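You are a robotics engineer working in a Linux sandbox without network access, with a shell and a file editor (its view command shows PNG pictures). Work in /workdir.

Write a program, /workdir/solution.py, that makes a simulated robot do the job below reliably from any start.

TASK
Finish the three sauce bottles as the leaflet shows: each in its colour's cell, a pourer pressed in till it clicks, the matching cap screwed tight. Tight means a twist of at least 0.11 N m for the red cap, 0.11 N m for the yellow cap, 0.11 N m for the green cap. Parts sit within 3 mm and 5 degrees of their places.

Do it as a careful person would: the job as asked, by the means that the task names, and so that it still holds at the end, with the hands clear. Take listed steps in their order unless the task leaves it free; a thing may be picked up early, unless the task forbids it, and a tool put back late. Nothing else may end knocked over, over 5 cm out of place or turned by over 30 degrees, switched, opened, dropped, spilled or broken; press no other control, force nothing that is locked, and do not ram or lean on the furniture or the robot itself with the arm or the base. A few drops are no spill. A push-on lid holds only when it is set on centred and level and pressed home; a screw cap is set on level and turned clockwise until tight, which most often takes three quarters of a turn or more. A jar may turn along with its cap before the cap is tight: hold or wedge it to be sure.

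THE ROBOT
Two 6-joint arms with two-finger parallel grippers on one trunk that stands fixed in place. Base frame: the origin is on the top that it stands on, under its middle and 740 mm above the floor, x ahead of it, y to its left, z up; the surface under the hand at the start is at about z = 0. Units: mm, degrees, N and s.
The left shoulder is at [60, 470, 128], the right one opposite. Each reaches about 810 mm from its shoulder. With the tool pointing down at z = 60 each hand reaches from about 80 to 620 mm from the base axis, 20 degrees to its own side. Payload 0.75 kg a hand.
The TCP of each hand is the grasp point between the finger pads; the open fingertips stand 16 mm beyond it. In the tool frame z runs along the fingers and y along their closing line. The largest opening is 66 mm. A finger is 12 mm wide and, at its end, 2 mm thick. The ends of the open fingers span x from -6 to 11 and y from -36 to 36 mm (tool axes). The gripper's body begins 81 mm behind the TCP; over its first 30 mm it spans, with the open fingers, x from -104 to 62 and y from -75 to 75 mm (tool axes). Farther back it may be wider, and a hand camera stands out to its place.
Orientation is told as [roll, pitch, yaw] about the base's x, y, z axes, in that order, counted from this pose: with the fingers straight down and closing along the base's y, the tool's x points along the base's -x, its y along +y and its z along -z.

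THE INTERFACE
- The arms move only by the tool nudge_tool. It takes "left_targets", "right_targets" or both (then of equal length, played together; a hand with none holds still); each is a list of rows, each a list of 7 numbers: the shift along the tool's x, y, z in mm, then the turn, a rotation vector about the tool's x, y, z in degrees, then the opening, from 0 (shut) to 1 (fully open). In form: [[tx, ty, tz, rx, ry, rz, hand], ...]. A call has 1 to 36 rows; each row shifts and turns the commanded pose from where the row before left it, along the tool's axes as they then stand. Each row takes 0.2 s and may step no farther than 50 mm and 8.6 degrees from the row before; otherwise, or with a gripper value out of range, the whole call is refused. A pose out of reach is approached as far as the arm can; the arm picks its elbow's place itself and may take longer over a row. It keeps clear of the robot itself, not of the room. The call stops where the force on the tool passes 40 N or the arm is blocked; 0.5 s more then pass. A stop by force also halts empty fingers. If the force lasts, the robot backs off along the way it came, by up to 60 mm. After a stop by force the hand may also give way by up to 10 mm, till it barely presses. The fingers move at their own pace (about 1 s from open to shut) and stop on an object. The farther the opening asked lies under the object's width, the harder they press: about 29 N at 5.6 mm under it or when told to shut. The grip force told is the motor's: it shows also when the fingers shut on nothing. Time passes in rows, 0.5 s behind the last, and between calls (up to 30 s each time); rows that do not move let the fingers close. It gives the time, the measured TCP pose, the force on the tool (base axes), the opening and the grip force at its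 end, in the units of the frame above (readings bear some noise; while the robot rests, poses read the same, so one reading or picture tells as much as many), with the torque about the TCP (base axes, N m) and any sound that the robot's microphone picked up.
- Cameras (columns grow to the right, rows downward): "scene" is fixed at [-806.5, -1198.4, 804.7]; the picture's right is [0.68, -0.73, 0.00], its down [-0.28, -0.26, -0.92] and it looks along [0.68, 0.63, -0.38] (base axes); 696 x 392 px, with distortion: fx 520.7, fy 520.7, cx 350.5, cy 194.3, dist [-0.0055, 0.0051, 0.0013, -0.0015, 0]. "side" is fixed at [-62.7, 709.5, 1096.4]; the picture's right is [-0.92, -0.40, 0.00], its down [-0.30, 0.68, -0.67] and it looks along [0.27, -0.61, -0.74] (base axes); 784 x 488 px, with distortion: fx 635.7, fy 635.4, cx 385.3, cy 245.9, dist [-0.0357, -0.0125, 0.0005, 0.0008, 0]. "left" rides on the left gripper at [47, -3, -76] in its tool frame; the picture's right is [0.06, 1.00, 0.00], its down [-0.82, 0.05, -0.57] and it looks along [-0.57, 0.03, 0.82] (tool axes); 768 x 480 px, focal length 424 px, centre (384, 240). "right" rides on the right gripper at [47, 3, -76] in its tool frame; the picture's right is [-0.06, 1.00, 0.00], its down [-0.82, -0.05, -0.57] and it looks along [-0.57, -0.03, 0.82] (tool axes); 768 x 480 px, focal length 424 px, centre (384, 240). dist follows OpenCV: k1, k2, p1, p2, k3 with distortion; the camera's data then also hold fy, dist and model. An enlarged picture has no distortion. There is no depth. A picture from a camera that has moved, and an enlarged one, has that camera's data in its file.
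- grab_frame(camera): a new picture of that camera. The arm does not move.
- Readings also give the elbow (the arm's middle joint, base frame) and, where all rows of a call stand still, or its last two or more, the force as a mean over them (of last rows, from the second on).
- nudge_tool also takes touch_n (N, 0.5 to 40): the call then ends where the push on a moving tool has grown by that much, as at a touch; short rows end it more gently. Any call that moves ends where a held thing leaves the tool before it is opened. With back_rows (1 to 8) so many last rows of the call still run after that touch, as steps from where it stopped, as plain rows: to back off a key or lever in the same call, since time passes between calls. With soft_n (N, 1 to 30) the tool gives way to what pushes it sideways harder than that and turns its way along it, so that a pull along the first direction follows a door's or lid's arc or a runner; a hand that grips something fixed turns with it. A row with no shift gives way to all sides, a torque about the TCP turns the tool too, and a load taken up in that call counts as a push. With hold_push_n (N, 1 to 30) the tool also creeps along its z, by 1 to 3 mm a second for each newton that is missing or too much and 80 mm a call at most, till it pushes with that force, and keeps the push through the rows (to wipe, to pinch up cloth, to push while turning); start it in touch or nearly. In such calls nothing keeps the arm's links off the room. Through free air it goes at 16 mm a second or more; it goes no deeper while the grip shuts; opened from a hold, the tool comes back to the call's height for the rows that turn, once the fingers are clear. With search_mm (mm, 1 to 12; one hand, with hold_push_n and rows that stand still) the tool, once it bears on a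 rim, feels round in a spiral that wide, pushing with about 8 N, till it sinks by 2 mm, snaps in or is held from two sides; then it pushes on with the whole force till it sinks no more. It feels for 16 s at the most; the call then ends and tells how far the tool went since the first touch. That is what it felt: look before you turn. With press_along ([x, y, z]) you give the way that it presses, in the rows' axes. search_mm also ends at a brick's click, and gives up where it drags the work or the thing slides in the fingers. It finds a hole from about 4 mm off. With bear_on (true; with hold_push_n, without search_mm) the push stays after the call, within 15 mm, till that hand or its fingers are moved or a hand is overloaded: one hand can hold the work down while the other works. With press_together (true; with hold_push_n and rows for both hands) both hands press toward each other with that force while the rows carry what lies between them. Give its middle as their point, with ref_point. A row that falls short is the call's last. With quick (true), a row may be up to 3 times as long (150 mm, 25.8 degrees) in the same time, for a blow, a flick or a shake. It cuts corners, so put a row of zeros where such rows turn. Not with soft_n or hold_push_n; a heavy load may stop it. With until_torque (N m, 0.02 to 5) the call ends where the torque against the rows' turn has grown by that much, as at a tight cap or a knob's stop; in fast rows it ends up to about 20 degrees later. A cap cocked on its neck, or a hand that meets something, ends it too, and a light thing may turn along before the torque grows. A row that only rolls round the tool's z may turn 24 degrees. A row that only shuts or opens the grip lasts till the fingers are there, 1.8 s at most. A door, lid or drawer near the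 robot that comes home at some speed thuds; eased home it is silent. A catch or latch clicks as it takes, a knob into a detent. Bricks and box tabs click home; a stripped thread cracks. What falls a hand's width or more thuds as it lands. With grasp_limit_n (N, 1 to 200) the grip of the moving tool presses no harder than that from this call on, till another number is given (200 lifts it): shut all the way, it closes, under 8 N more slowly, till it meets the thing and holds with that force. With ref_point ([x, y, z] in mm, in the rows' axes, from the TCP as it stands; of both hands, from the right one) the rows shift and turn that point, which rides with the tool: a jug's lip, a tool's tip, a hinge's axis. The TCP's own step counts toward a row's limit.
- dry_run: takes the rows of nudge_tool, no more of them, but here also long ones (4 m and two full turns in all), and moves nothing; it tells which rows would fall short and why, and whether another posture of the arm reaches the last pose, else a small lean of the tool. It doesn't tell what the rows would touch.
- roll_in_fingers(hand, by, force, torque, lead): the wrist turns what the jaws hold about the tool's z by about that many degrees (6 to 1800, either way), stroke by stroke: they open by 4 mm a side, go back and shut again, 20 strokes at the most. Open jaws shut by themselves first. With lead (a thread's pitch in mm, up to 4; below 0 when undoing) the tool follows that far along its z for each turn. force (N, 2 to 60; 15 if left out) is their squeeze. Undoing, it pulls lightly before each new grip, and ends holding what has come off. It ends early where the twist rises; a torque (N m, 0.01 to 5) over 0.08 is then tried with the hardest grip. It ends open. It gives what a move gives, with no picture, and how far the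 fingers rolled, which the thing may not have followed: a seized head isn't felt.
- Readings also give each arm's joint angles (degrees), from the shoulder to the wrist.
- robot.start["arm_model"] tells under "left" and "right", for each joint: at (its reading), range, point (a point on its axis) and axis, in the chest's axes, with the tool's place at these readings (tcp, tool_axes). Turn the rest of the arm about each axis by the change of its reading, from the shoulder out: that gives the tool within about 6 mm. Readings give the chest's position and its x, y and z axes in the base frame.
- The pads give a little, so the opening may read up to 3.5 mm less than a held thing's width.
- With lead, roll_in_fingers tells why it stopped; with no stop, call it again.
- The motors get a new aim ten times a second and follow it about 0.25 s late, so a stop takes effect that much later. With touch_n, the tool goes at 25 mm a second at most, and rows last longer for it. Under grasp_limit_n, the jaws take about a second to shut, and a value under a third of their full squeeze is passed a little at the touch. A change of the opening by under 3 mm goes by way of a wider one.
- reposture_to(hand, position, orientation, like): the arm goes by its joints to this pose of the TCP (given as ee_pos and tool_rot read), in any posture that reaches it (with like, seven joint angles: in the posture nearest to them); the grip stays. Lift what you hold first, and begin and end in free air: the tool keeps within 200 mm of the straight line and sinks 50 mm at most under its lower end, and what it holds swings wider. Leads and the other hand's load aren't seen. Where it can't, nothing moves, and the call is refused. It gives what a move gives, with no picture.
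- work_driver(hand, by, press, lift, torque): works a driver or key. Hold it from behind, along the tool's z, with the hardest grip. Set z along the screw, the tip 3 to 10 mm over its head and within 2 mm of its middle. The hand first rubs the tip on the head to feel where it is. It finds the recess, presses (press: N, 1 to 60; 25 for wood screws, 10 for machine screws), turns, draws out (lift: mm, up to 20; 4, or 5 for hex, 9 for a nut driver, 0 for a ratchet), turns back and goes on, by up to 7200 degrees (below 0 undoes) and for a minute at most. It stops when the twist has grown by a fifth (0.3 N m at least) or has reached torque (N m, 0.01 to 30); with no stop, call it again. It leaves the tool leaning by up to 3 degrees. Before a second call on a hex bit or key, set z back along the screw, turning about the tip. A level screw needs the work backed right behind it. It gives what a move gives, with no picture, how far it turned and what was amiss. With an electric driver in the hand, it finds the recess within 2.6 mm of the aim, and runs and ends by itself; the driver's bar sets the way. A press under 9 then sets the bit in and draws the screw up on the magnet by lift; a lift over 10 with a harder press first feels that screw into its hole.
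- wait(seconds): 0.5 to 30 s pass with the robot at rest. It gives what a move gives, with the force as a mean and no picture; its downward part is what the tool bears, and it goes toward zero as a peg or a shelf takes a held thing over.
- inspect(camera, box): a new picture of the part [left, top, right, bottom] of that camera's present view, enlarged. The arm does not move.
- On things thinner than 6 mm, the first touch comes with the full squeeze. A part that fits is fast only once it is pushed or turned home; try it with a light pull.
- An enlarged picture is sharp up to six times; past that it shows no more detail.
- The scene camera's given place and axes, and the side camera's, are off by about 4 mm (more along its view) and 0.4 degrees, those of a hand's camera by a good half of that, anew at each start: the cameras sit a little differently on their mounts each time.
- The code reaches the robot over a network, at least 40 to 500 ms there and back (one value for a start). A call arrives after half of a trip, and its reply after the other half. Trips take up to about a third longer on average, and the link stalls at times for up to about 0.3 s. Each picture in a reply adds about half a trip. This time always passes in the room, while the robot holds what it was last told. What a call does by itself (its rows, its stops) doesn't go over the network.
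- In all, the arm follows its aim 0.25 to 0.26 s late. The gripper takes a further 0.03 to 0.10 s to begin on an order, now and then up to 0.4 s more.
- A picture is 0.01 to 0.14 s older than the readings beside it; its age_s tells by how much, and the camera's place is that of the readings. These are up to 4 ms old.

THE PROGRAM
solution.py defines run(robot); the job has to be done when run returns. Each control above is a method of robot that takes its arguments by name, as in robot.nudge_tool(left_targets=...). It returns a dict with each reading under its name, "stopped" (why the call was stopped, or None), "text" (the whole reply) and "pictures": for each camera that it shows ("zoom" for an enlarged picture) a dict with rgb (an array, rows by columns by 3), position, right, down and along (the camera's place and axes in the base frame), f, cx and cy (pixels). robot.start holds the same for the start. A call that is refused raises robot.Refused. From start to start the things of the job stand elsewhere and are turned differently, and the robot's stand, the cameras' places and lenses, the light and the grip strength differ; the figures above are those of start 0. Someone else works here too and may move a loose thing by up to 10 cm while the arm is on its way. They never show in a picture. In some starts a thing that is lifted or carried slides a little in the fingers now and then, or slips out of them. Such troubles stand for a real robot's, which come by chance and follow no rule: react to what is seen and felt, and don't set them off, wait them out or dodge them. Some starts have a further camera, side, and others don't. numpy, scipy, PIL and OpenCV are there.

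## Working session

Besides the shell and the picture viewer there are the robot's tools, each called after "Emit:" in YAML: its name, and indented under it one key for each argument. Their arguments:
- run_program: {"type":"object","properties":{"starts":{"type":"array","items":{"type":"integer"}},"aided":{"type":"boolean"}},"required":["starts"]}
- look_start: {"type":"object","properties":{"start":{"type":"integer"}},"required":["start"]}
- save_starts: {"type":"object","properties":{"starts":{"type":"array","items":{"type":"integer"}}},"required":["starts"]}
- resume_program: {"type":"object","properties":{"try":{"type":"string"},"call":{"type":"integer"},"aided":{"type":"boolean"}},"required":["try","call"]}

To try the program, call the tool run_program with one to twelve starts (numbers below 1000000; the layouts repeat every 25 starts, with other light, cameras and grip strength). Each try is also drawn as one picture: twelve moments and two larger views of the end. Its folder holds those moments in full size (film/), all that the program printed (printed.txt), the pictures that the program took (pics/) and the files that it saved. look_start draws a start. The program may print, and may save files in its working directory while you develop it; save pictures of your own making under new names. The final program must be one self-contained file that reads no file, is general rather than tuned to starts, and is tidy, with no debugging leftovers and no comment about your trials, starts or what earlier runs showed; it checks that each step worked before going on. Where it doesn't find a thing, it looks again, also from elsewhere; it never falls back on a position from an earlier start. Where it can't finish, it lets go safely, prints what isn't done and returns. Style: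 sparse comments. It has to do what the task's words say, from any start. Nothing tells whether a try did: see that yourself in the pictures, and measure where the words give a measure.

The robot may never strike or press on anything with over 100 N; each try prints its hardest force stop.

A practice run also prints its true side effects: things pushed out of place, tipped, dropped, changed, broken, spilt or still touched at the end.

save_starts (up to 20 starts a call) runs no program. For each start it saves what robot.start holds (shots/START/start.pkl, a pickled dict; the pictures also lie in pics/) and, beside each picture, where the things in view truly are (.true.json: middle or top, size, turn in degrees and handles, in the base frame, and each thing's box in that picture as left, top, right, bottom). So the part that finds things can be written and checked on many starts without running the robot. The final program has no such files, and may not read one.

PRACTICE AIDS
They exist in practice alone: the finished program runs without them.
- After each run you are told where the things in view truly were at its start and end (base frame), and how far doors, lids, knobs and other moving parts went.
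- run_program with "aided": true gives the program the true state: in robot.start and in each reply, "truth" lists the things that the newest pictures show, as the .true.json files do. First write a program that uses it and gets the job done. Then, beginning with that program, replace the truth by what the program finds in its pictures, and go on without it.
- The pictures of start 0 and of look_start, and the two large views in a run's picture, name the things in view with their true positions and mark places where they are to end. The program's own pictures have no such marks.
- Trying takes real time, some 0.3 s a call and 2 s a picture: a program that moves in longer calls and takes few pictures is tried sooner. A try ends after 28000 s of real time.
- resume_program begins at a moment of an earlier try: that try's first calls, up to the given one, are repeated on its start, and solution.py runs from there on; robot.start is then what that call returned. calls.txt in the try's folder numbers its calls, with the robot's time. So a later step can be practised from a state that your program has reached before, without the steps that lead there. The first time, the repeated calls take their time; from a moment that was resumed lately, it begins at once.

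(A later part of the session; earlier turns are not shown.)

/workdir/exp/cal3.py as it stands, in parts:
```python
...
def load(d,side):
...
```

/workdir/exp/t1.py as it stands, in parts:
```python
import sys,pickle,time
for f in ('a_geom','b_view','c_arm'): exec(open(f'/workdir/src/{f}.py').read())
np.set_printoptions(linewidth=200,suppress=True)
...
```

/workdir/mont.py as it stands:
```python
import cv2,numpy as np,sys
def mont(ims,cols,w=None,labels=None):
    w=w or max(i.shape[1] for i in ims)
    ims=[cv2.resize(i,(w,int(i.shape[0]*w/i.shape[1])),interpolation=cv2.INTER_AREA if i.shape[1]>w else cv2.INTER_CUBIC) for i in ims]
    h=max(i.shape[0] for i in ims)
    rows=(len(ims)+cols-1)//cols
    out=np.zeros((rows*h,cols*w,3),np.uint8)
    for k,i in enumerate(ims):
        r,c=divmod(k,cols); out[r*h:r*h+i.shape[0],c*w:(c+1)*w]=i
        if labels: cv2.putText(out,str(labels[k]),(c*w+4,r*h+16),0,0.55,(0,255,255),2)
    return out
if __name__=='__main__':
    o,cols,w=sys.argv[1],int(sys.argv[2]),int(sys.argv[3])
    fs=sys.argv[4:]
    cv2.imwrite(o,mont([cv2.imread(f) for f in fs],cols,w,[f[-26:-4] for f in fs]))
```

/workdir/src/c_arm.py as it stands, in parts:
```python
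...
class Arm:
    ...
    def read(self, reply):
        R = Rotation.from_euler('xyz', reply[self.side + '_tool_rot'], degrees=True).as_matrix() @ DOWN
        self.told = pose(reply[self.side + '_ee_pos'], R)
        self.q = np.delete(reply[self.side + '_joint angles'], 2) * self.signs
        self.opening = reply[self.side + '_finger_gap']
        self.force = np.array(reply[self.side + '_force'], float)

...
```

```bash
cd /workdir; cat runs/005_start0/out.txt; python3 -c "
import pickle,cv2
from mont import mont
o,c=pickle.load(open('runs/005_start0/log.pkl','rb'))
z=[e for e in o if 'zoom' in e['tag']]; cv2.imwrite('v/a.png',mont([cv2.imdecode(e['png'],1) for e in z],3,640,[e['tag'] for e in z]))
z=[e for e in o if e['tag']=='gripper']+[e for e in o if e['tag']=='fingers'][:3]; cv2.imwrite('v/b.png',mont([cv2.imdecode(e['png'],1) for e in z],3,640,[e['tag'] for e in z]))
"
```

```text
cal left start [-1.3  -1.73 -1.12  2.15 -1.63 -0.03] 158
cal left cal [-1.16  0.31  0.03  0.19  0.23 -0.07] 161
cal left cal [-0.35 -1.32 -0.24 -0.38  0.31 -0.05] 161
cal left cal [ 1.35  0.61  0.4   0.08 -0.08  0.07] 154
cal left cal [-0.01 -0.38  0.17  0.01 -0.02  0.04] 133
cal left cal [-0.06 -0.19 -0.04  0.09 -0.04 -0.  ] 182
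cal left cal [-0.11  0.06 -0.18 -0.02  0.05 -0.08] 154
cal right cal [ 6.12 -1.46 -3.03 -0.8   0.92 -3.59] 145
cal right cal [ 0.95 -0.59  0.73 -0.39  0.23 -0.1 ] 92
cal right cal [ 3.55  0.33  0.58  0.32 -0.14 -0.12] 108
cal right cal [-0.64  0.01 -0.07  0.06 -0.12 -0.01] 121
cal right cal [ 0.33  0.15 -0.23  0.15  0.15  0.11] 103
cal right cal [ 0.13  0.26  0.11 -0.01  0.13  0.11] 102
unreachable [ 152.58 -282.5    60.47]
cal left lying bottle [ 0.29 -0.48  0.05 -0.05  0.08 -0.09] 81
arrive 119.4 [ 0.33  1.41  3.   -0.42 -0.14 -0.01] lag [-0.2  -0.5   1.39  0.35 -1.17 -0.23] [2.8 5.3 6.1]
wait 122.0 [ 0.33  1.01  2.2  -0.42 -0.14 -0.01] lag [-0.17 -0.43  1.13  0.35 -0.97 -0.21] [2.2 3.6 3.5]
wait 124.6 [ 0.33  0.81  1.8  -0.51 -0.09 -0.01] lag [-0.16 -0.48  1.13  0.36 -1.03 -0.2 ] [1.2 2.4 2.6]
wait 127.2 [ 0.73  0.81  1.6  -0.51 -0.09 -0.01] lag [-0.13 -0.53  1.18  0.36 -1.02 -0.16] [1.1 2.  2.4]
0 2 [ 0.  -0.1 -0.1] 128.2 [-1.27  0.71  1.5  -0.51 -0.09  0.09] lag [-0.31 -0.26  0.71  0.36 -0.83 -0.25] [-1.2 -0.6  0.7]
0 2 [ 1.4 -0.1  0.8] 129.1 [-1.87  0.61  2.3  -0.33 -0.19  0.09] lag [-0.36  0.01  0.43  0.35 -0.61 -0.29] [ -9.6 -12.9  -4.2]
0 2 [ 2.6 -0.5  0.3] 130.2 [-1.27  0.11  2.6  -0.3  -0.33  0.08] lag [-0.31  0.12  0.3   0.44 -0.49 -0.24] [ -9.4 -14.1  -4.5]
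0 -2 [ 0.   0.1 -0.1] 131.2 [ 0.73  0.21  2.5  -0.3  -0.33  0.08] lag [-0.12 -0.16  0.74  0.44 -0.65 -0.06] [2.5 2.6 4. ]
0 -2 [-1.4 -0.3 -2.3] 132.2 [ 1.33 -0.09  0.2  -0.51 -0.09  0.09] lag [-0.01 -0.45  0.78  0.36 -0.71  0.06] [4.4 6.  4.9]
0 -2 [-2.  -0.1 -1.9] 133.2 [ 1.33 -0.19 -1.7  -0.68  0.01  0.09] lag [-0.01 -0.61  0.69  0.37 -0.65  0.06] [5.4 6.8 3.6]
0 -2 [-1.7 -0.1 -2.5] 134.2 [ 1.63 -0.29 -4.2  -0.94  0.17  0.09] lag [ 0.02 -0.91  0.69  0.38 -0.66  0.09] [7.2 9.7 4.8]
0 -2 [-1.3 -0.5 -2. ] 135.2 [ 2.33 -0.79 -6.2  -1.2   0.32  0.09] lag [ 0.12 -1.17  0.73  0.39 -0.74  0.18] [ 8.2 11.2  3.8]
0 -2 [-2.4  0.4 -1.9] 136.2 [ 1.93 -0.39 -8.1  -1.37  0.42 -0.01] lag [ 0.05 -1.38  0.71  0.4  -0.71  0.01] [ 8.9 12.6  3.8]
0 2 [-0.2  0.   0. ] 137.2 [-0.27 -0.39 -8.1  -1.37  0.42 -0.01] lag [-0.16 -1.11  0.27  0.4  -0.54 -0.2 ] [ 6.7 10.1  1.9]
0 2 [ 0.3 -0.1  0.1] 138.2 [-1.97 -0.49 -8.   -1.37  0.42 -0.01] lag [-0.32 -0.88 -0.09  0.41 -0.41 -0.36] [-3.  -4.5 -3.9]
0 2 [1.8 0.3 1.9] 139.1 [-2.17 -0.19 -6.1  -1.11  0.27  0.09] lag [-0.36 -0.63 -0.12  0.39 -0.32 -0.29] [-5.9 -7.7 -6.2]
1 2 [0.7 0.5 1.3] 140.1 [-1.47 -1.69 -4.8  -0.85  0.12  0.09] lag [-0.19 -0.18 -0.62  0.38  0.02 -0.12] [-5.7 -9.2 -5.5]
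1 2 [0.9 2.1 4.4] 141.1 [-0.57 -1.59 -0.4  -0.42 -0.14  0.09] lag [-0.09  0.15 -0.32  0.35 -0.11 -0.02] [ -8.4 -13.3  -4.6]
1 2 [0.6 1.3 1.4] 142.1 [ 0.03 -2.29  1.   -0.21 -0.38 -0.02] lag [-0.03  0.48 -0.59  0.43  0.14 -0.06] [ -9.2 -15.1  -4.1]
1 -2 [0.  0.1 0. ] 143.1 [ 0.03 -0.19  1.   -0.21 -0.38 -0.02] lag [-0.16  0.07  0.08  0.44 -0.12 -0.2 ] [-4.2 -6.8 -1.5]
1 -2 [-0.6 -1.  -1.5] 144.1 [-0.57  0.81 -0.5  -0.42 -0.14 -0.01] lag [-0.25 -0.31  0.42  0.35 -0.38 -0.28] [3.1 4.8 3.3]
1 -2 [-0.9 -2.2 -3.5] 145.0 [-1.47  0.61 -4.   -0.94  0.17  0.09] lag [-0.34 -0.68  0.36  0.38 -0.55 -0.27] [7.1 9.9 4.2]
1 -2 [ 0.7 -1.8 -2.4] 146.0 [-0.77  0.81 -6.4  -1.2   0.32  0.09] lag [-0.29 -1.08  0.56  0.4  -0.65 -0.23] [ 7.1 12.4  3.2]
1 -2 [ 0.  -1.4 -3.2] 147.0 [-0.77  1.41 -9.6  -1.46  0.47  0.09] lag [-0.34 -1.49  0.6   0.42 -0.58 -0.28] [ 8.3 14.   3.7]
1 -2 [ 0.4 -2.1 -2.8] 148.0 [ -0.37   1.31 -12.4   -1.71   0.62   0.09] lag [-0.3  -1.8   0.58  0.44 -0.54 -0.25] [ 9.1 16.9  2.4]
1 2 [0.  0.  0.2] 149.0 [ -0.37  -0.69 -12.2   -1.71   0.62   0.09] lag [-0.17 -1.43  0.01  0.44 -0.35 -0.11] [ 0.6  0.6 -3.2]
1 2 [0.5 1.1 1.4] 150.0 [  0.13  -1.59 -10.8   -1.46   0.47   0.09] lag [-0.05 -1.06 -0.33  0.42 -0.09  0.  ] [-3.4 -5.1 -4.9]
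1 2 [0.8 1.8 4.3] 150.9 [ 0.93 -1.79 -6.5  -1.02  0.22  0.09] lag [ 0.05 -0.65 -0.17  0.39 -0.15  0.11] [-5.  -8.7 -5.5]
2 2 [-0.2  0.4  2.4] 151.9 [ 0.73 -1.39 -6.1  -1.02  0.22  0.09] lag [ 0.   -0.69 -0.03  0.39 -0.25  0.07] [-4.1 -9.  -5.7]
2 2 [-0.2 -0.3  0.3] 152.9 [ 0.53 -1.69 -7.8  -1.11  0.27  0.09] lag [ 0.   -0.7  -0.33  0.39 -0.04  0.07] [-3.8 -7.3 -5.9]
2 2 [0.3 0.2 3.4] 153.9 [ 0.83 -1.49 -6.4  -0.94  0.17  0.09] lag [ 0.02 -0.59 -0.25  0.38 -0.04  0.09] [-2.5 -4.6 -3.8]
2 -2 [-0.1  0.1  0.1] 154.9 [ 0.73 -1.39 -4.3  -0.94  0.17  0.09] lag [ 0.01 -0.58  0.13  0.38 -0.43  0.07] [2.7 3.3 1.6]
2 -2 [ 0.4  0.7 -1.1] 155.9 [ 1.13 -0.69 -3.4  -0.77  0.06  0.09] lag [ 0.   -0.59  0.33  0.37 -0.41  0.07] [5.4 8.9 4. ]
2 -2 [-0.4 -0.2 -1.7] 156.8 [ 0.73 -0.89 -3.1  -0.85  0.12  0.09] lag [-0.02 -0.58  0.37  0.38 -0.56  0.04] [5.7 8.3 4.5]
2 -2 [-0.2 -0.6 -2.5] 157.8 [ 0.53 -1.49 -3.6  -0.94  0.17  0.09] lag [-0.01 -0.53  0.19  0.38 -0.53  0.05] [6.5 9.5 3.2]
2 -2 [ 0.1  0.6 -1.5] 158.8 [ 0.63 -0.89 -3.1  -0.77  0.06  0.09] lag [-0.03 -0.49  0.22  0.37 -0.4   0.03] [5.  7.5 5.1]
2 -2 [ 0.1  0.4 -0.4] 159.8 [ 0.73 -0.49 -1.5  -0.68  0.01  0.09] lag [-0.05 -0.48  0.5   0.37 -0.6   0.01] [5.9 6.8 4.1]
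2 2 [ 0.  -0.1 -0.1] 160.8 [ 0.73 -0.59 -3.6  -0.68  0.01  0.09] lag [-0.04 -0.49  0.13  0.37 -0.21  0.02] [3.4 6.1 1.9]
2 2 [-0.3 -0.3  0. ] 161.8 [ 0.43 -0.89 -5.6  -0.77  0.06  0.09] lag [-0.05 -0.51 -0.23  0.37  0.07  0.01] [-0.1 -0.9 -1.9]
2 2 [-0.5 -0.6  1.7] 162.8 [-0.07 -1.49 -5.9  -1.02  0.22  0.09] lag [-0.07 -0.57 -0.19  0.39 -0.22 -0.  ] [-5.2 -7.7 -5.2]
above 165.9 [ 2.03 -0.09  5.63  0.24 -0.58 -0.01] lag [ 0.07  0.64  0.2   0.42 -0.33 -0.15] [0.2 1.1 4.8]
STOP stopped in row 12 (right hand): the force on the tool changed by as much as was asked; the commanded pose now lies on the row's line, as far along as the tool got
touch 168.9 [ 2.23  0.31 22.93  0.24 -0.58  0.09] lag [ 0.06  2.51  1.04  0.45 -3.04 -0.11] [4.7 5.4 2. ]
clock: 168.9
left_ee_pos: [259.8, 399.2, 278.8]
left_tool_rot: [-3.7, -0.6, -1.4]
left_force: [1.3, 0.5, 1.6]
left_ft_torque: [0.05, 0.14, -0.04]
left_finger_gap: 66.2
left_gripper_force: 0.0
left_joint angles: [16.3, -27.9, 0.0, 106.9, 3.5, 99.5, 15.4]
left_elbow: [-24.5, 496.0, 420.8]
right_ee_pos [ 282.3  -109.79   17.95]
hold 170.2 [ 1.23 -1.19 22.93 -0.19 -0.32  0.09] lag [ 0.05  2.52  1.03  0.47 -3.54 -0.13] [-0.1 -2.  -0.7]
[ 281.3  -111.29   17.98]
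up 171.4 [-1.17 -4.09 11.73 -1.66  0.54  0.1 ] lag [-0.04  0.79  1.31  0.48 -3.79 -0.18] [ 0.7  0.  -7.8]
[ 278.84 -113.99   46.82]
```

View /workdir/v/a.png

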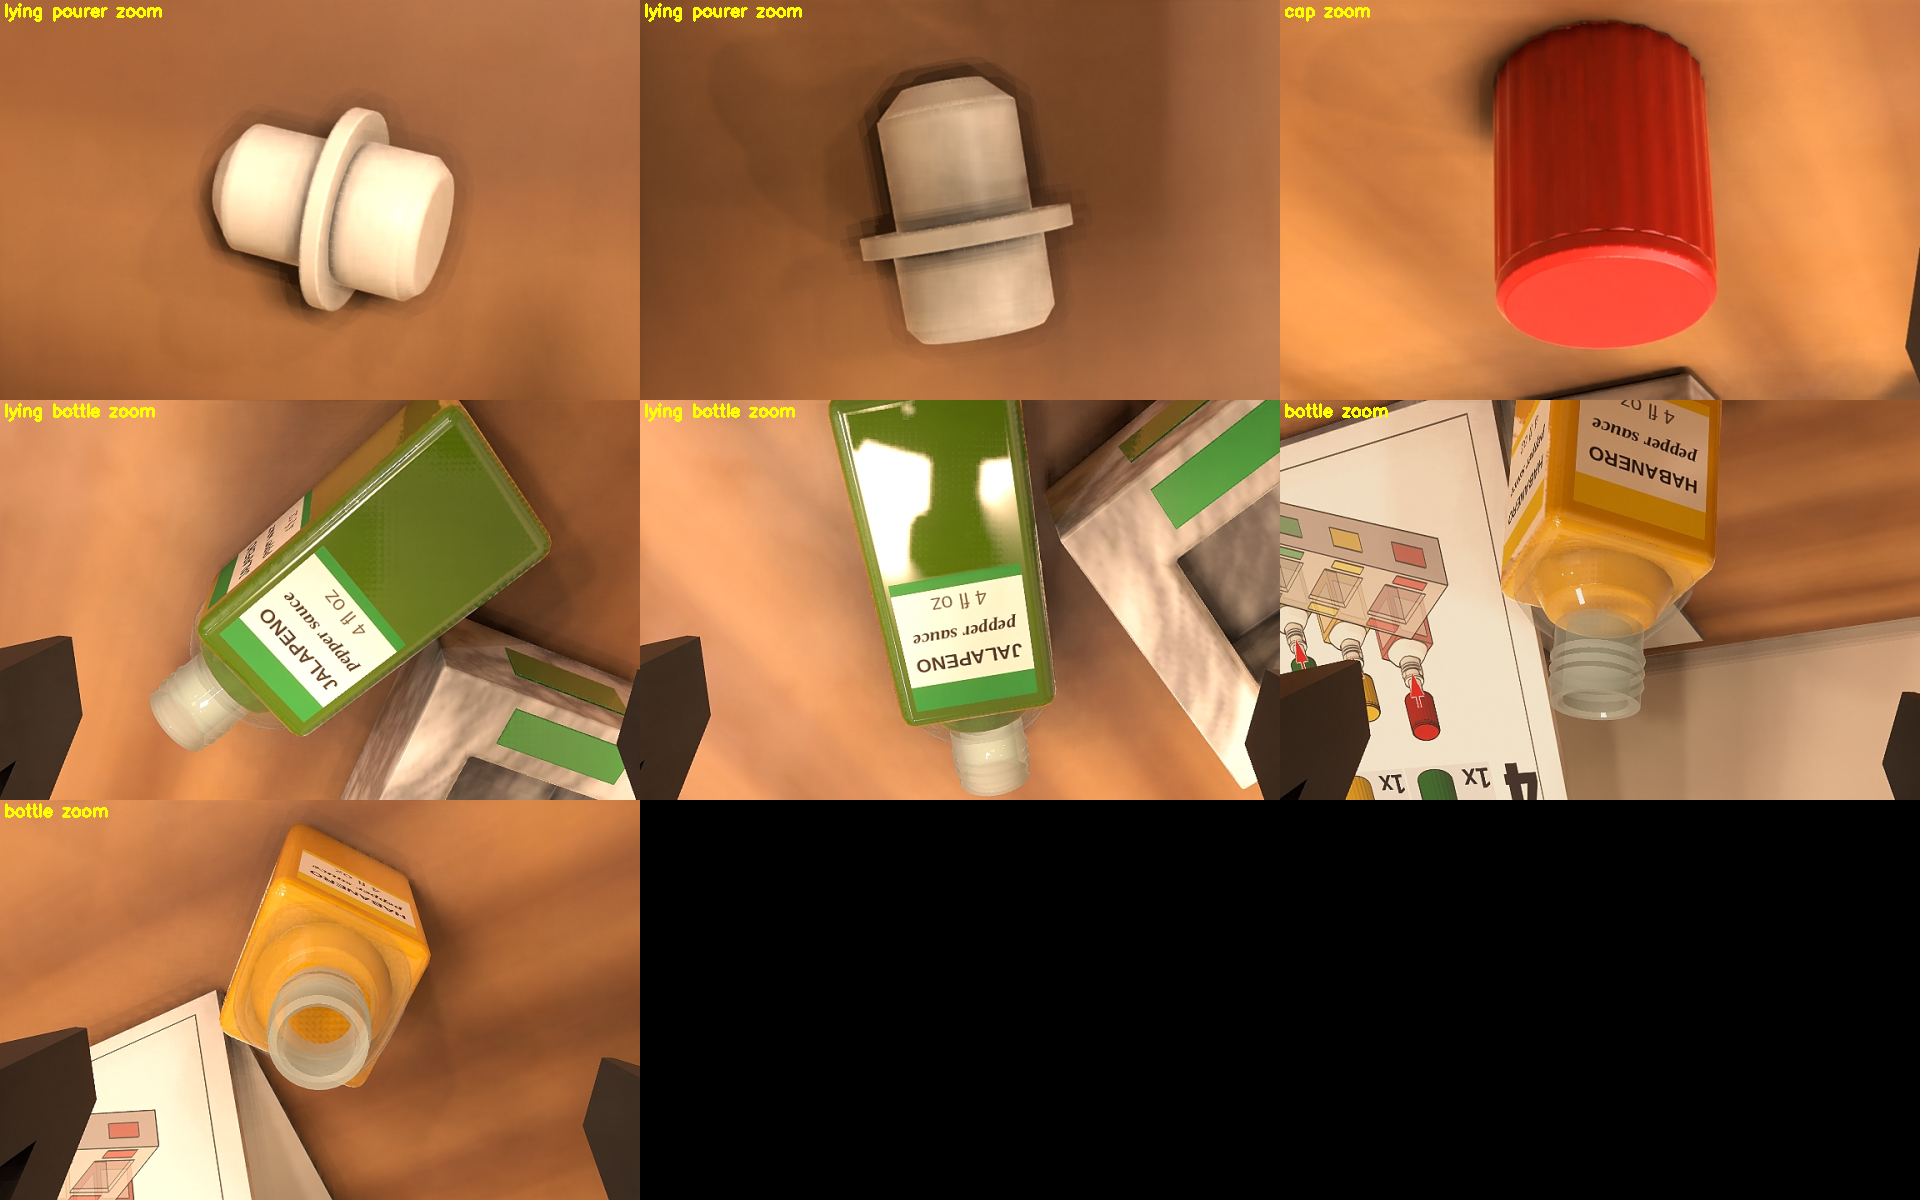

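View /workdir/v/b.png

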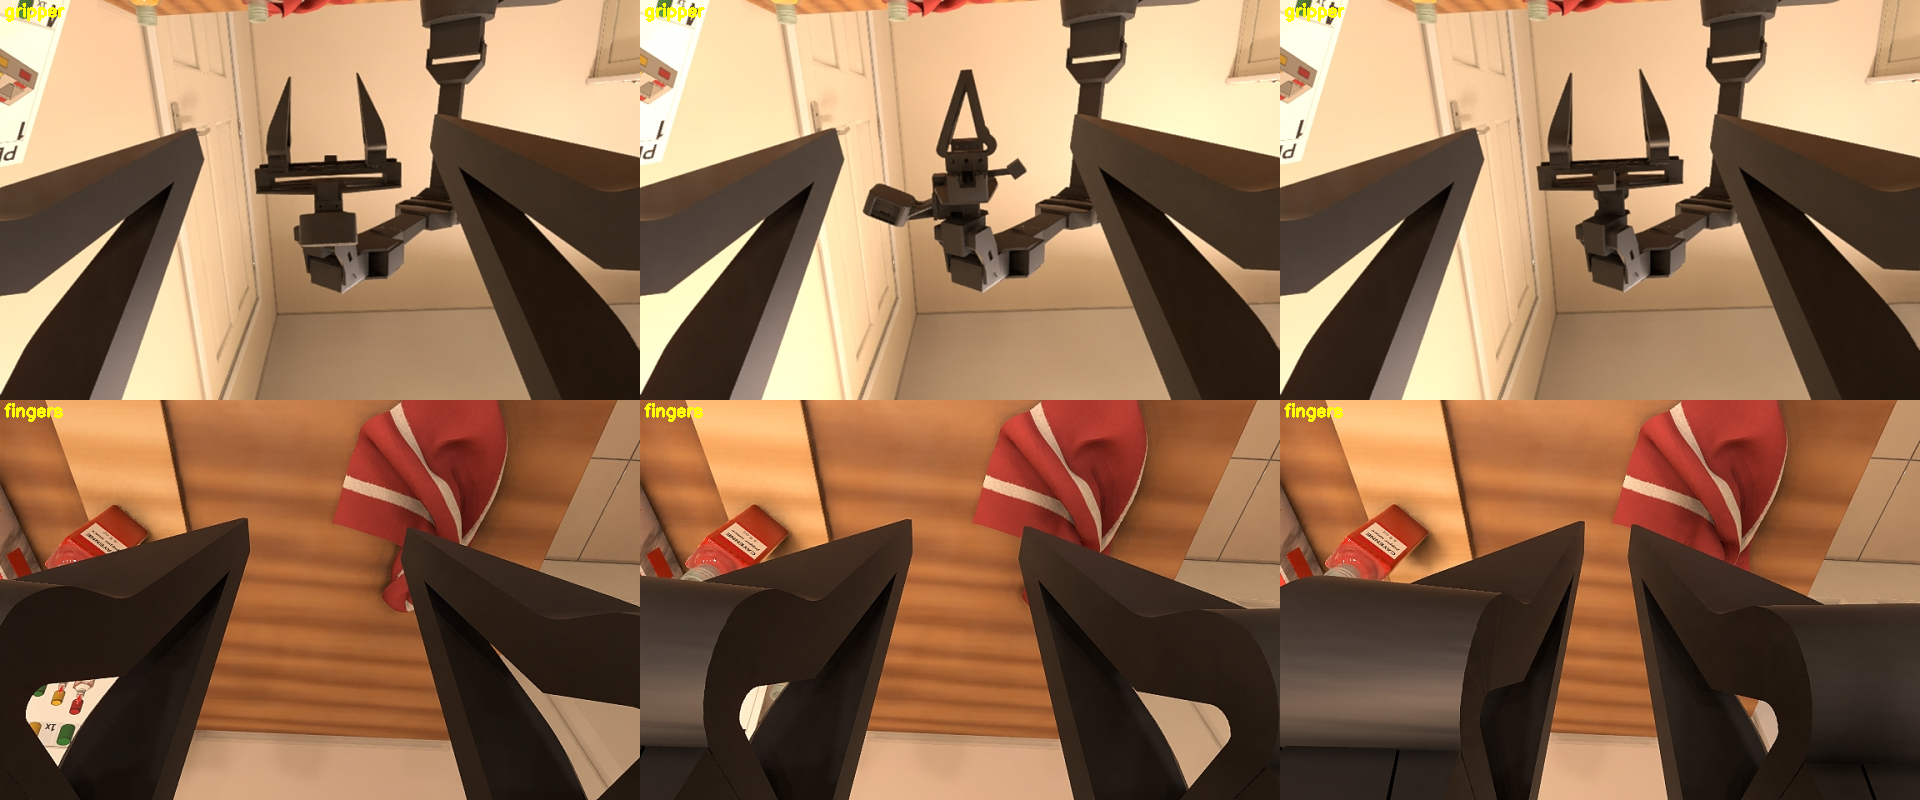

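```bash
cd /workdir; cat > exp/rect.py <<'E'
import pickle,sys
sys.path.insert(0,'/workdir')
from mont import mont
for f in ('a_geom',): exec(open(f'/workdir/src/{f}.py').read())
np.set_printoptions(linewidth=200,suppress=True,precision=2)
o,cad=pickle.load(open('/workdir/runs/005_start0/log.pkl','rb'))
def prj(e,P):
    d=(P-e['T'][:3,3])@e['T'][:3,:3]; return d[...,:2]/d[...,2:]*e['f']+e['centre']
def rect(e,c,u,v,ur,vr,s,g=10):
    U,V=np.meshgrid(np.arange(ur[0],ur[1],1/s),np.arange(vr[0],vr[1],1/s))
    xy=prj(e,c+U[...,None]*u+V[...,None]*v).astype(np.float32)
    im=cv2.remap(cv2.imdecode(e['png'],1),xy,None,cv2.INTER_CUBIC); ov=im.copy()
    for a in range(ur[0]//g*g,ur[1],g):
        x=int((a-ur[0])*s); cv2.line(ov,(x,0),(x,9999),(255,0,0)); 
        if a%(2*g)==0: cv2.putText(im,str(a),(x,12),0,.4,(255,0,0)); cv2.putText(ov,str(a),(x,12),0,.4,(255,0,0))
    for a in range(vr[0]//g*g,vr[1],g):
        x=int((a-vr[0])*s); cv2.line(ov,(0,x),(9999,x),(255,0,0)); cv2.putText(im,str(a),(0,x),0,.4,(255,0,0)); cv2.putText(ov,str(a),(0,x),0,.4,(255,0,0))
    return cv2.addWeighted(im,.7,ov,.3,0)
if __name__=='__main__':
    g=[e for e in o if e['tag']=='gripper']
    T=g[0]['tools'][0]; a=rect(g[0],T[:3,3],T[:3,1],T[:3,2],(-100,100),(-220,30),3.5)
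    T=g[1]['tools'][0]; s=np.sign((g[1]['T'][:3,3]-T[:3,3])@T[:3,1]); b=rect(g[1],T[:3,3],T[:3,0],T[:3,2],(-130,80),(-220,30),3.5)
    c=rect(g[1],T[:3,3]+s*36*T[:3,1],T[:3,0],T[:3,2],(-50,50),(-220,30),3.5)
    cv2.imwrite('/workdir/v/a.png',np.hstack([a,b,c]))
E
python3 exp/rect.py
```

```text
(no output)
```

View /workdir/v/a.png

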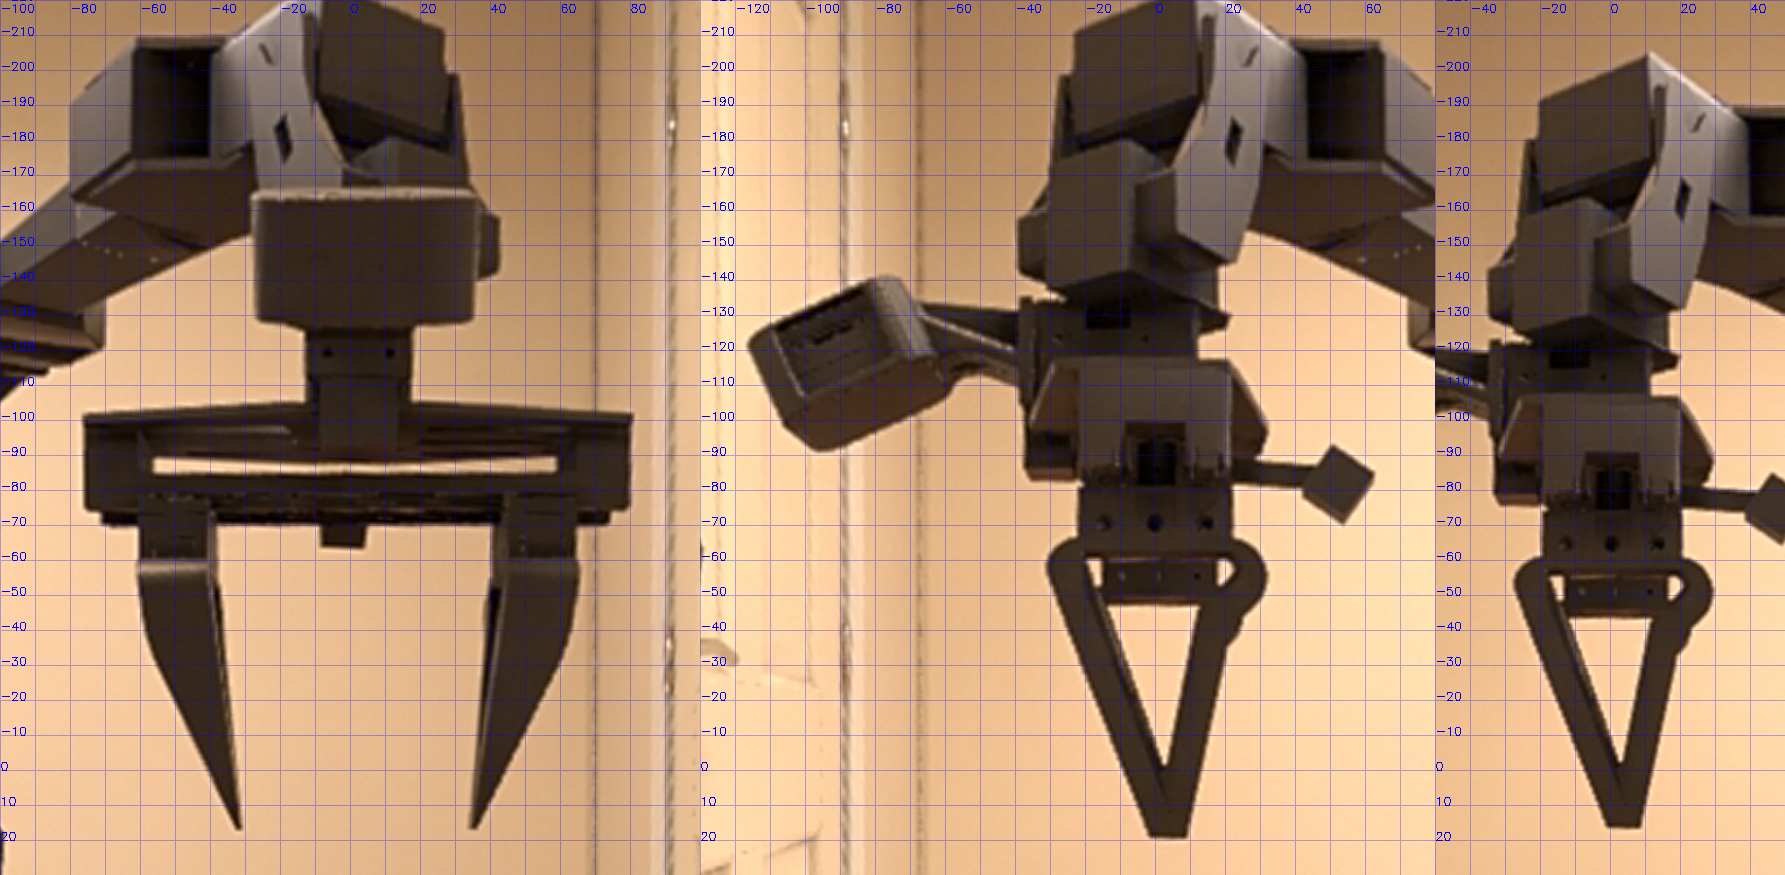

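```bash
cd /workdir; ls; ls src exp runs; cat src/a_geom.py
```

```text
exp
mont.py
pics
runs
shots
solution.py
src
start0
v
exp:
D.pkl
base.py
cal1.py
cal2.py
cal3.py
cal4.py
col.py
e1.py
e2.py
h.py
lag.py
rect.py
runs
t1.py

runs:
003_start0
004_start11
004_start21
004_start3
005_start0

src:
a_geom.py
b_view.py
c_arm.py
"""Finishes three sauce bottles: bottles into the caddy, pourers pressed in, caps screwed tight."""
import itertools

import cv2
import numpy as np
from scipy import ndimage
from scipy.spatial.transform import Rotation

RAD = np.pi / 180
UP = np.array([0., 0., 1.])
DOWN = np.diag([-1., 1., -1.])
WOOD, RED, YELLOW, GREEN, PALE, DARK, BLUE, HIDDEN = range(8)
COLOURS = {RED: 'red', YELLOW: 'yellow', GREEN: 'green'}


# ---------------------------------------------------------------- geometry

def norm(v):
    return float(np.linalg.norm(v))


def unit(v):
    v = np.asarray(v, float)
    return v / max(norm(v), 1e-9)


def skew(v):
    return np.array([[0, -v[2], v[1]], [v[2], 0, -v[0]], [-v[1], v[0], 0.]])


def cross(a, b):
    return skew(a) @ b


def turn(v):
    """Rotation matrix of a rotation vector in degrees."""
    return cv2.Rodrigues(np.asarray(v, float) * RAD)[0]


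def turn_of(R):
    return Rotation.from_matrix(R).as_rotvec(degrees=True)


def rx(a):
    return turn([a, 0, 0])


def ry(a):
    return turn([0, a, 0])


def rz(a):
    return turn([0, 0, a])


def wrap(a, period=360):
    return (a + period / 2) % period - period / 2


def heading(v):
    return float(np.degrees(np.arctan2(v[1], v[0])))


def angle(a, b):
    return float(np.degrees(np.arccos(np.clip(unit(a) @ unit(b), -1, 1))))


def swing(a, b):
    """The smallest rotation that takes direction a to direction b."""
    axis = cross(unit(a), unit(b))
    if norm(axis) < 1e-9:
        axis = cross(a, [.6, .8, 0.01])
    return turn(unit(axis) * angle(a, b))


def pose(p=(0, 0, 0), R=None):
    T = np.eye(4)
    T[:3, 3] = p
    if R is not None:
        T[:3, :3] = R
    return T


def inv(T):
    return pose(-T[:3, :3].T @ T[:3, 3], T[:3, :3].T)


def apply(T, points):
    return np.asarray(points, float) @ T[:3, :3].T + T[:3, 3]


def shifted(T, d):
    return pose(T[:3, 3] + d, T[:3, :3])


def about(point, R):
    return pose(point - R @ point, R)


def moved(T, x):
    """T shifted by x[:3] and turned by x[3:] about its own origin, both in base axes."""
    return pose(T[:3, 3] + x[:3], turn(x[3:6]) @ T[:3, :3])


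def gap(A, B):
    """The x for which moved(A, x) is B."""
    return np.r_[B[:3, 3] - A[:3, 3], turn_of(B[:3, :3] @ A[:3, :3].T)]


def carry(origin, point):
    """Maps a small motion about origin to the same motion about point."""
    M = np.eye(6)
    M[:3, 3:] = -skew(point - origin) * RAD
    return M


def ring(radius, z, n=32):
    a = np.arange(n) * 2 * np.pi / n
    return np.c_[radius * np.cos(a), radius * np.sin(a), np.full(n, float(z))]


def grid(xs, ys, zs):
    return np.array(list(itertools.product(xs, ys, zs)), float)
```

```bash
cd /workdir; cat src/b_view.py
```

```text
# ---------------------------------------------------------------- pictures

def classify(rgb):
    """Gives each pixel a colour class from its chromaticity."""
    smooth = cv2.GaussianBlur(rgb, (0, 0), .8) + 1
    r, g, b = smooth.transpose(2, 0, 1)
    u, v = np.log((r + 3) / (g + 3)), np.log((g + 10) / (b + 10))
    top = smooth.max(2)
    labels = np.full(u.shape, WOOD, np.uint8)
    labels[u + v < .58] = PALE
    labels[(u > .68) & (u > v + .2)] = RED
    labels[(v > .8) & (u > .03) & (v > u + .35)] = YELLOW
    labels[(u < .03) & (v - u > .35) & (v > .2)] = GREEN
    labels[(u < 0) & (v < -.1)] = BLUE
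    labels[(top < 62) & (labels != GREEN) & (labels != RED) | (top < 25)] = DARK
    return labels


def sample(image, xy, nearest=False):
    xy = np.clip(xy, -9999, 9999).astype(np.float32)
    if nearest:
        return cv2.remap(image, xy, None, cv2.INTER_NEAREST, borderValue=HIDDEN)
    return cv2.remap(image, xy, None, cv2.INTER_LINEAR, borderMode=cv2.BORDER_REPLICATE)


class View:
    """One picture of a hand camera, with the readings that place it."""

    def __init__(self, picture, arm):
        self.arm, self.q, self.opening = arm, arm.q.copy(), arm.opening
        self.rgb = picture['rgb']
        self.labels = classify(self.rgb.astype(np.float32))
        self.f = picture['f']
        self.centre = np.array([picture['cx'], picture['cy']]) - .5
        axes = np.c_[picture['right'], picture['down'], picture['along']]
        self.told = pose(picture['position'], Rotation.from_matrix(axes).as_matrix())
        self.joints = arm.joint_axes(self.q)
        self.place()

    def place(self):
        self.T = self.arm.corrected(self.told @ inv(self.arm.mount), self.joints) @ self.arm.mount

    def project(self, points, T=None):
        T = self.T if T is None else T
        d = (points - T[:3, 3]) @ T[:3, :3]
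        return d[..., :2] / np.maximum(d[..., 2:], 1.) * self.f + self.centre

    def rays(self, xy):
        xy = np.atleast_2d(xy)
        return np.c_[(xy - self.centre) / self.f, np.ones(len(xy))] @ self.T[:3, :3].T

    def on_level(self, xy, z):
        d = self.rays(xy)
        return self.T[:3, 3] + d * ((z - self.T[2, 3]) / np.minimum(d[:, 2], -1e-3))[:, None]

    def labels_at(self, points, T=None):
        return sample(self.labels, self.project(points, T)[None], True)[0]

    def slopes(self, points, normals, origin, T=None):
        """How far points move along picture normals for a small motion about origin."""
        T = self.T if T is None else T
        d = (points - T[:3, 3]) @ T[:3, :3]
        g = np.c_[normals, -(normals * d[:, :2]).sum(1) / d[:, 2]] * (self.f / d[:, 2:]) @ T[:3, :3].T
        return np.c_[g, np.cross(points - origin, g) * RAD]

    def edges(self, xy, normals, inside, outside, reach):
        """Finds along each normal where an inside class gives way to an outside one (bit masks)."""
        steps = np.arange(-reach - 4, reach + 5.)
        bits = 1 << sample(self.labels, xy[:, None] + normals[:, None] * steps[:, None], True).astype(int)
        a, b = (bits & inside[:, None] > 0) * 1., (bits & outside[:, None] > 0) * 1.
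        n = 2 * reach + 1
        score = sum(a[:, k:k + n] + b[:, k + 6:k + 6 + n] for k in range(3))
        score += .1 * (a[:, 3:3 + n] - a[:, 5:5 + n]) - .2 * abs(steps[4:-4]) / reach
        coarse = steps[4 + score.argmax(1)]
        fine = np.arange(-3, 3.01, .25)
        line = sample(self.rgb, xy[:, None] + normals[:, None] * (coarse[:, None] + fine)[..., None]).astype(float)
        first, last = line[:, :3].mean(1), line[:, -3:].mean(1)
        step = first - last
        share = ((line - last[:, None]) * step[:, None]).sum(2) / ((step ** 2).sum(1)[:, None] + 1)
        return score.max(1) > 4.5, coarse - 3.125 + np.clip(share, 0, 1).sum(1) * .25


# ---------------------------------------------------------------- the caddy

CELL_X = {RED: -76., YELLOW: 0., GREEN: 76.}
CADDY_HALF, CADDY_TOP, MARK_Z, MARK_Y = np.array([116., 44.]), 46., 46.6, 34.5


def rectangle_edges(centre, half, counts):
    points, normals = [], []
    for k, sign in itertools.product((0, 1), (-1, 1)):
        for t in np.linspace(-1, 1, counts[1 - k] + 2)[1:-1]:
            p, n = np.array(centre, float), np.zeros(3)
            p[k] += sign * half[k]
            p[1 - k] += t * half[1 - k]
            n[k] = sign
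            points.append(p)
            normals.append(n)
    return np.array(points), np.array(normals)


def caddy_edges():
    parts = [(*rectangle_edges((x, y, MARK_Z), (18, 5.5), (9, 3)), colour)
             for colour, x in CELL_X.items() for y in (-MARK_Y, MARK_Y)]
    parts.append((*rectangle_edges((0, 0, CADDY_TOP), CADDY_HALF, (24, 12)), PALE))
    return (np.concatenate([p[0] for p in parts]), np.concatenate([p[1] for p in parts]),
            np.concatenate([np.full(len(p[0]), p[2]) for p in parts]))


EDGE_AT, EDGE_OUT, EDGE_CLASS = caddy_edges()
CADDY_SPOTS = EDGE_AT - 3 * EDGE_OUT


def fit_caddy(view, camera, reaches):
    """Refines the camera's pose in the caddy's frame on the edges of the marks and of the top."""
    mark = EDGE_CLASS != PALE
    start, bias, origin = camera, np.zeros(2), np.array([0, 0, CADDY_TOP])
    weak = np.diag(1 / np.array([40., 40, 40, 10, 10, 10, .3, .4]) ** 2)
    for reach in reaches:
        xy = view.project(EDGE_AT, camera)
        along = view.project(EDGE_AT + np.cross(UP, EDGE_OUT) * .5, camera) - xy
        normals = np.c_[along[:, 1], -along[:, 0]] / (np.linalg.norm(along, axis=1)[:, None] + 1e-9)
        normals *= np.sign(((view.project(EDGE_AT + EDGE_OUT * .5, camera) - xy) * normals).sum(1))[:, None]
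        ok, off = view.edges(xy, normals, 1 << EDGE_CLASS, np.where(mark, 1 << PALE, 1 << WOOD), reach)
        ok &= mark | (((camera[:3, 3] - EDGE_AT) * EDGE_OUT).sum(1) < 0)
        if (ok & mark).sum() < 12:
            return None
        A = np.c_[view.slopes(EDGE_AT, normals, origin, camera), mark, ~mark][ok]
        drift = np.r_[gap(pose(origin), inv(camera @ inv(start)) @ pose(origin)), bias]
        y = off[ok] - A[:, 6:] @ bias
        x = np.zeros(8)
        for _ in range(6):
            w = 1 / (1 + ((y - A @ x) / (.2 * reach)) ** 2) / .7 ** 2
            H = A.T @ (A * w[:, None])
            x = np.linalg.solve(H + weak, A.T @ (w * y) - weak @ drift)
        camera = inv(moved(pose(origin), x) @ pose(-origin)) @ camera
        bias = bias + x[6:]
    info = H[:6, :6] - H[:6, 6:] @ np.linalg.solve(H[6:, 6:] + weak[6:, 6:], H[6:, :6])
    good = abs(y - A @ x) < 1
    return dict(camera=camera, info=info, count=int(good.sum()), share=float(good.mean()),
                marks=int((good & mark[ok]).sum()))


def spot_caddy(view):
    """Looks for the caddy anywhere in a picture; gives its pose on the table and the fit, or None."""
    blobs = []
    for colour in COLOURS:
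        n, _, stats, centres = cv2.connectedComponentsWithStats((view.labels == colour).astype(np.uint8))
        for k in range(1, n):
            p = view.on_level(centres[k], MARK_Z)[0]
            d = p - view.T[:3, 3]
            area = stats[k, 4] * (d @ view.T[:3, 2]) ** 3 / view.f ** 2 / abs(d[2])
            if 150 < area < 750 and norm(d) < 600:
                blobs.append((colour, p))
    guesses = []
    for (c1, p1), (c2, p2) in itertools.combinations(blobs, 2):
        for y1, y2 in itertools.product((-MARK_Y, MARK_Y), repeat=2):
            a, b = np.array([CELL_X[c1], y1, MARK_Z]), np.array([CELL_X[c2], y2, MARK_Z])
            scale = norm(p2 - p1) / max(norm(b - a), 1)
            if not .8 < scale < 1.25:
                continue
            R = rz(heading(p2 - p1) - heading(b - a))
            camera = inv(pose(p1 - R @ a, R)) @ view.T
            camera[:3, 3] = a + (camera[:3, 3] - a) / scale
            hits = view.labels_at(CADDY_SPOTS, camera) == EDGE_CLASS
            guesses.append((hits[EDGE_CLASS != PALE].sum() + .3 * hits[EDGE_CLASS == PALE].sum(), camera))
    best = None
    for _, camera in sorted(guesses, key=lambda g: -g[0])[:4]:
        fit = fit_caddy(view, camera, (16, 12, 8, 4, 2, 2))
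        if fit and fit['marks'] >= 60 and fit['share'] > .8 and (not best or fit['count'] > best[1]['count']):
            T = view.T @ inv(fit['camera'])
            if angle(T[:3, 2], UP) < 12 and abs(fit['camera'][2, 3] - view.T[2, 3]) < 35:
                best = pose([T[0, 3], T[1, 3], 0], rz(heading(T[:3, 0]))), fit
    return best
```

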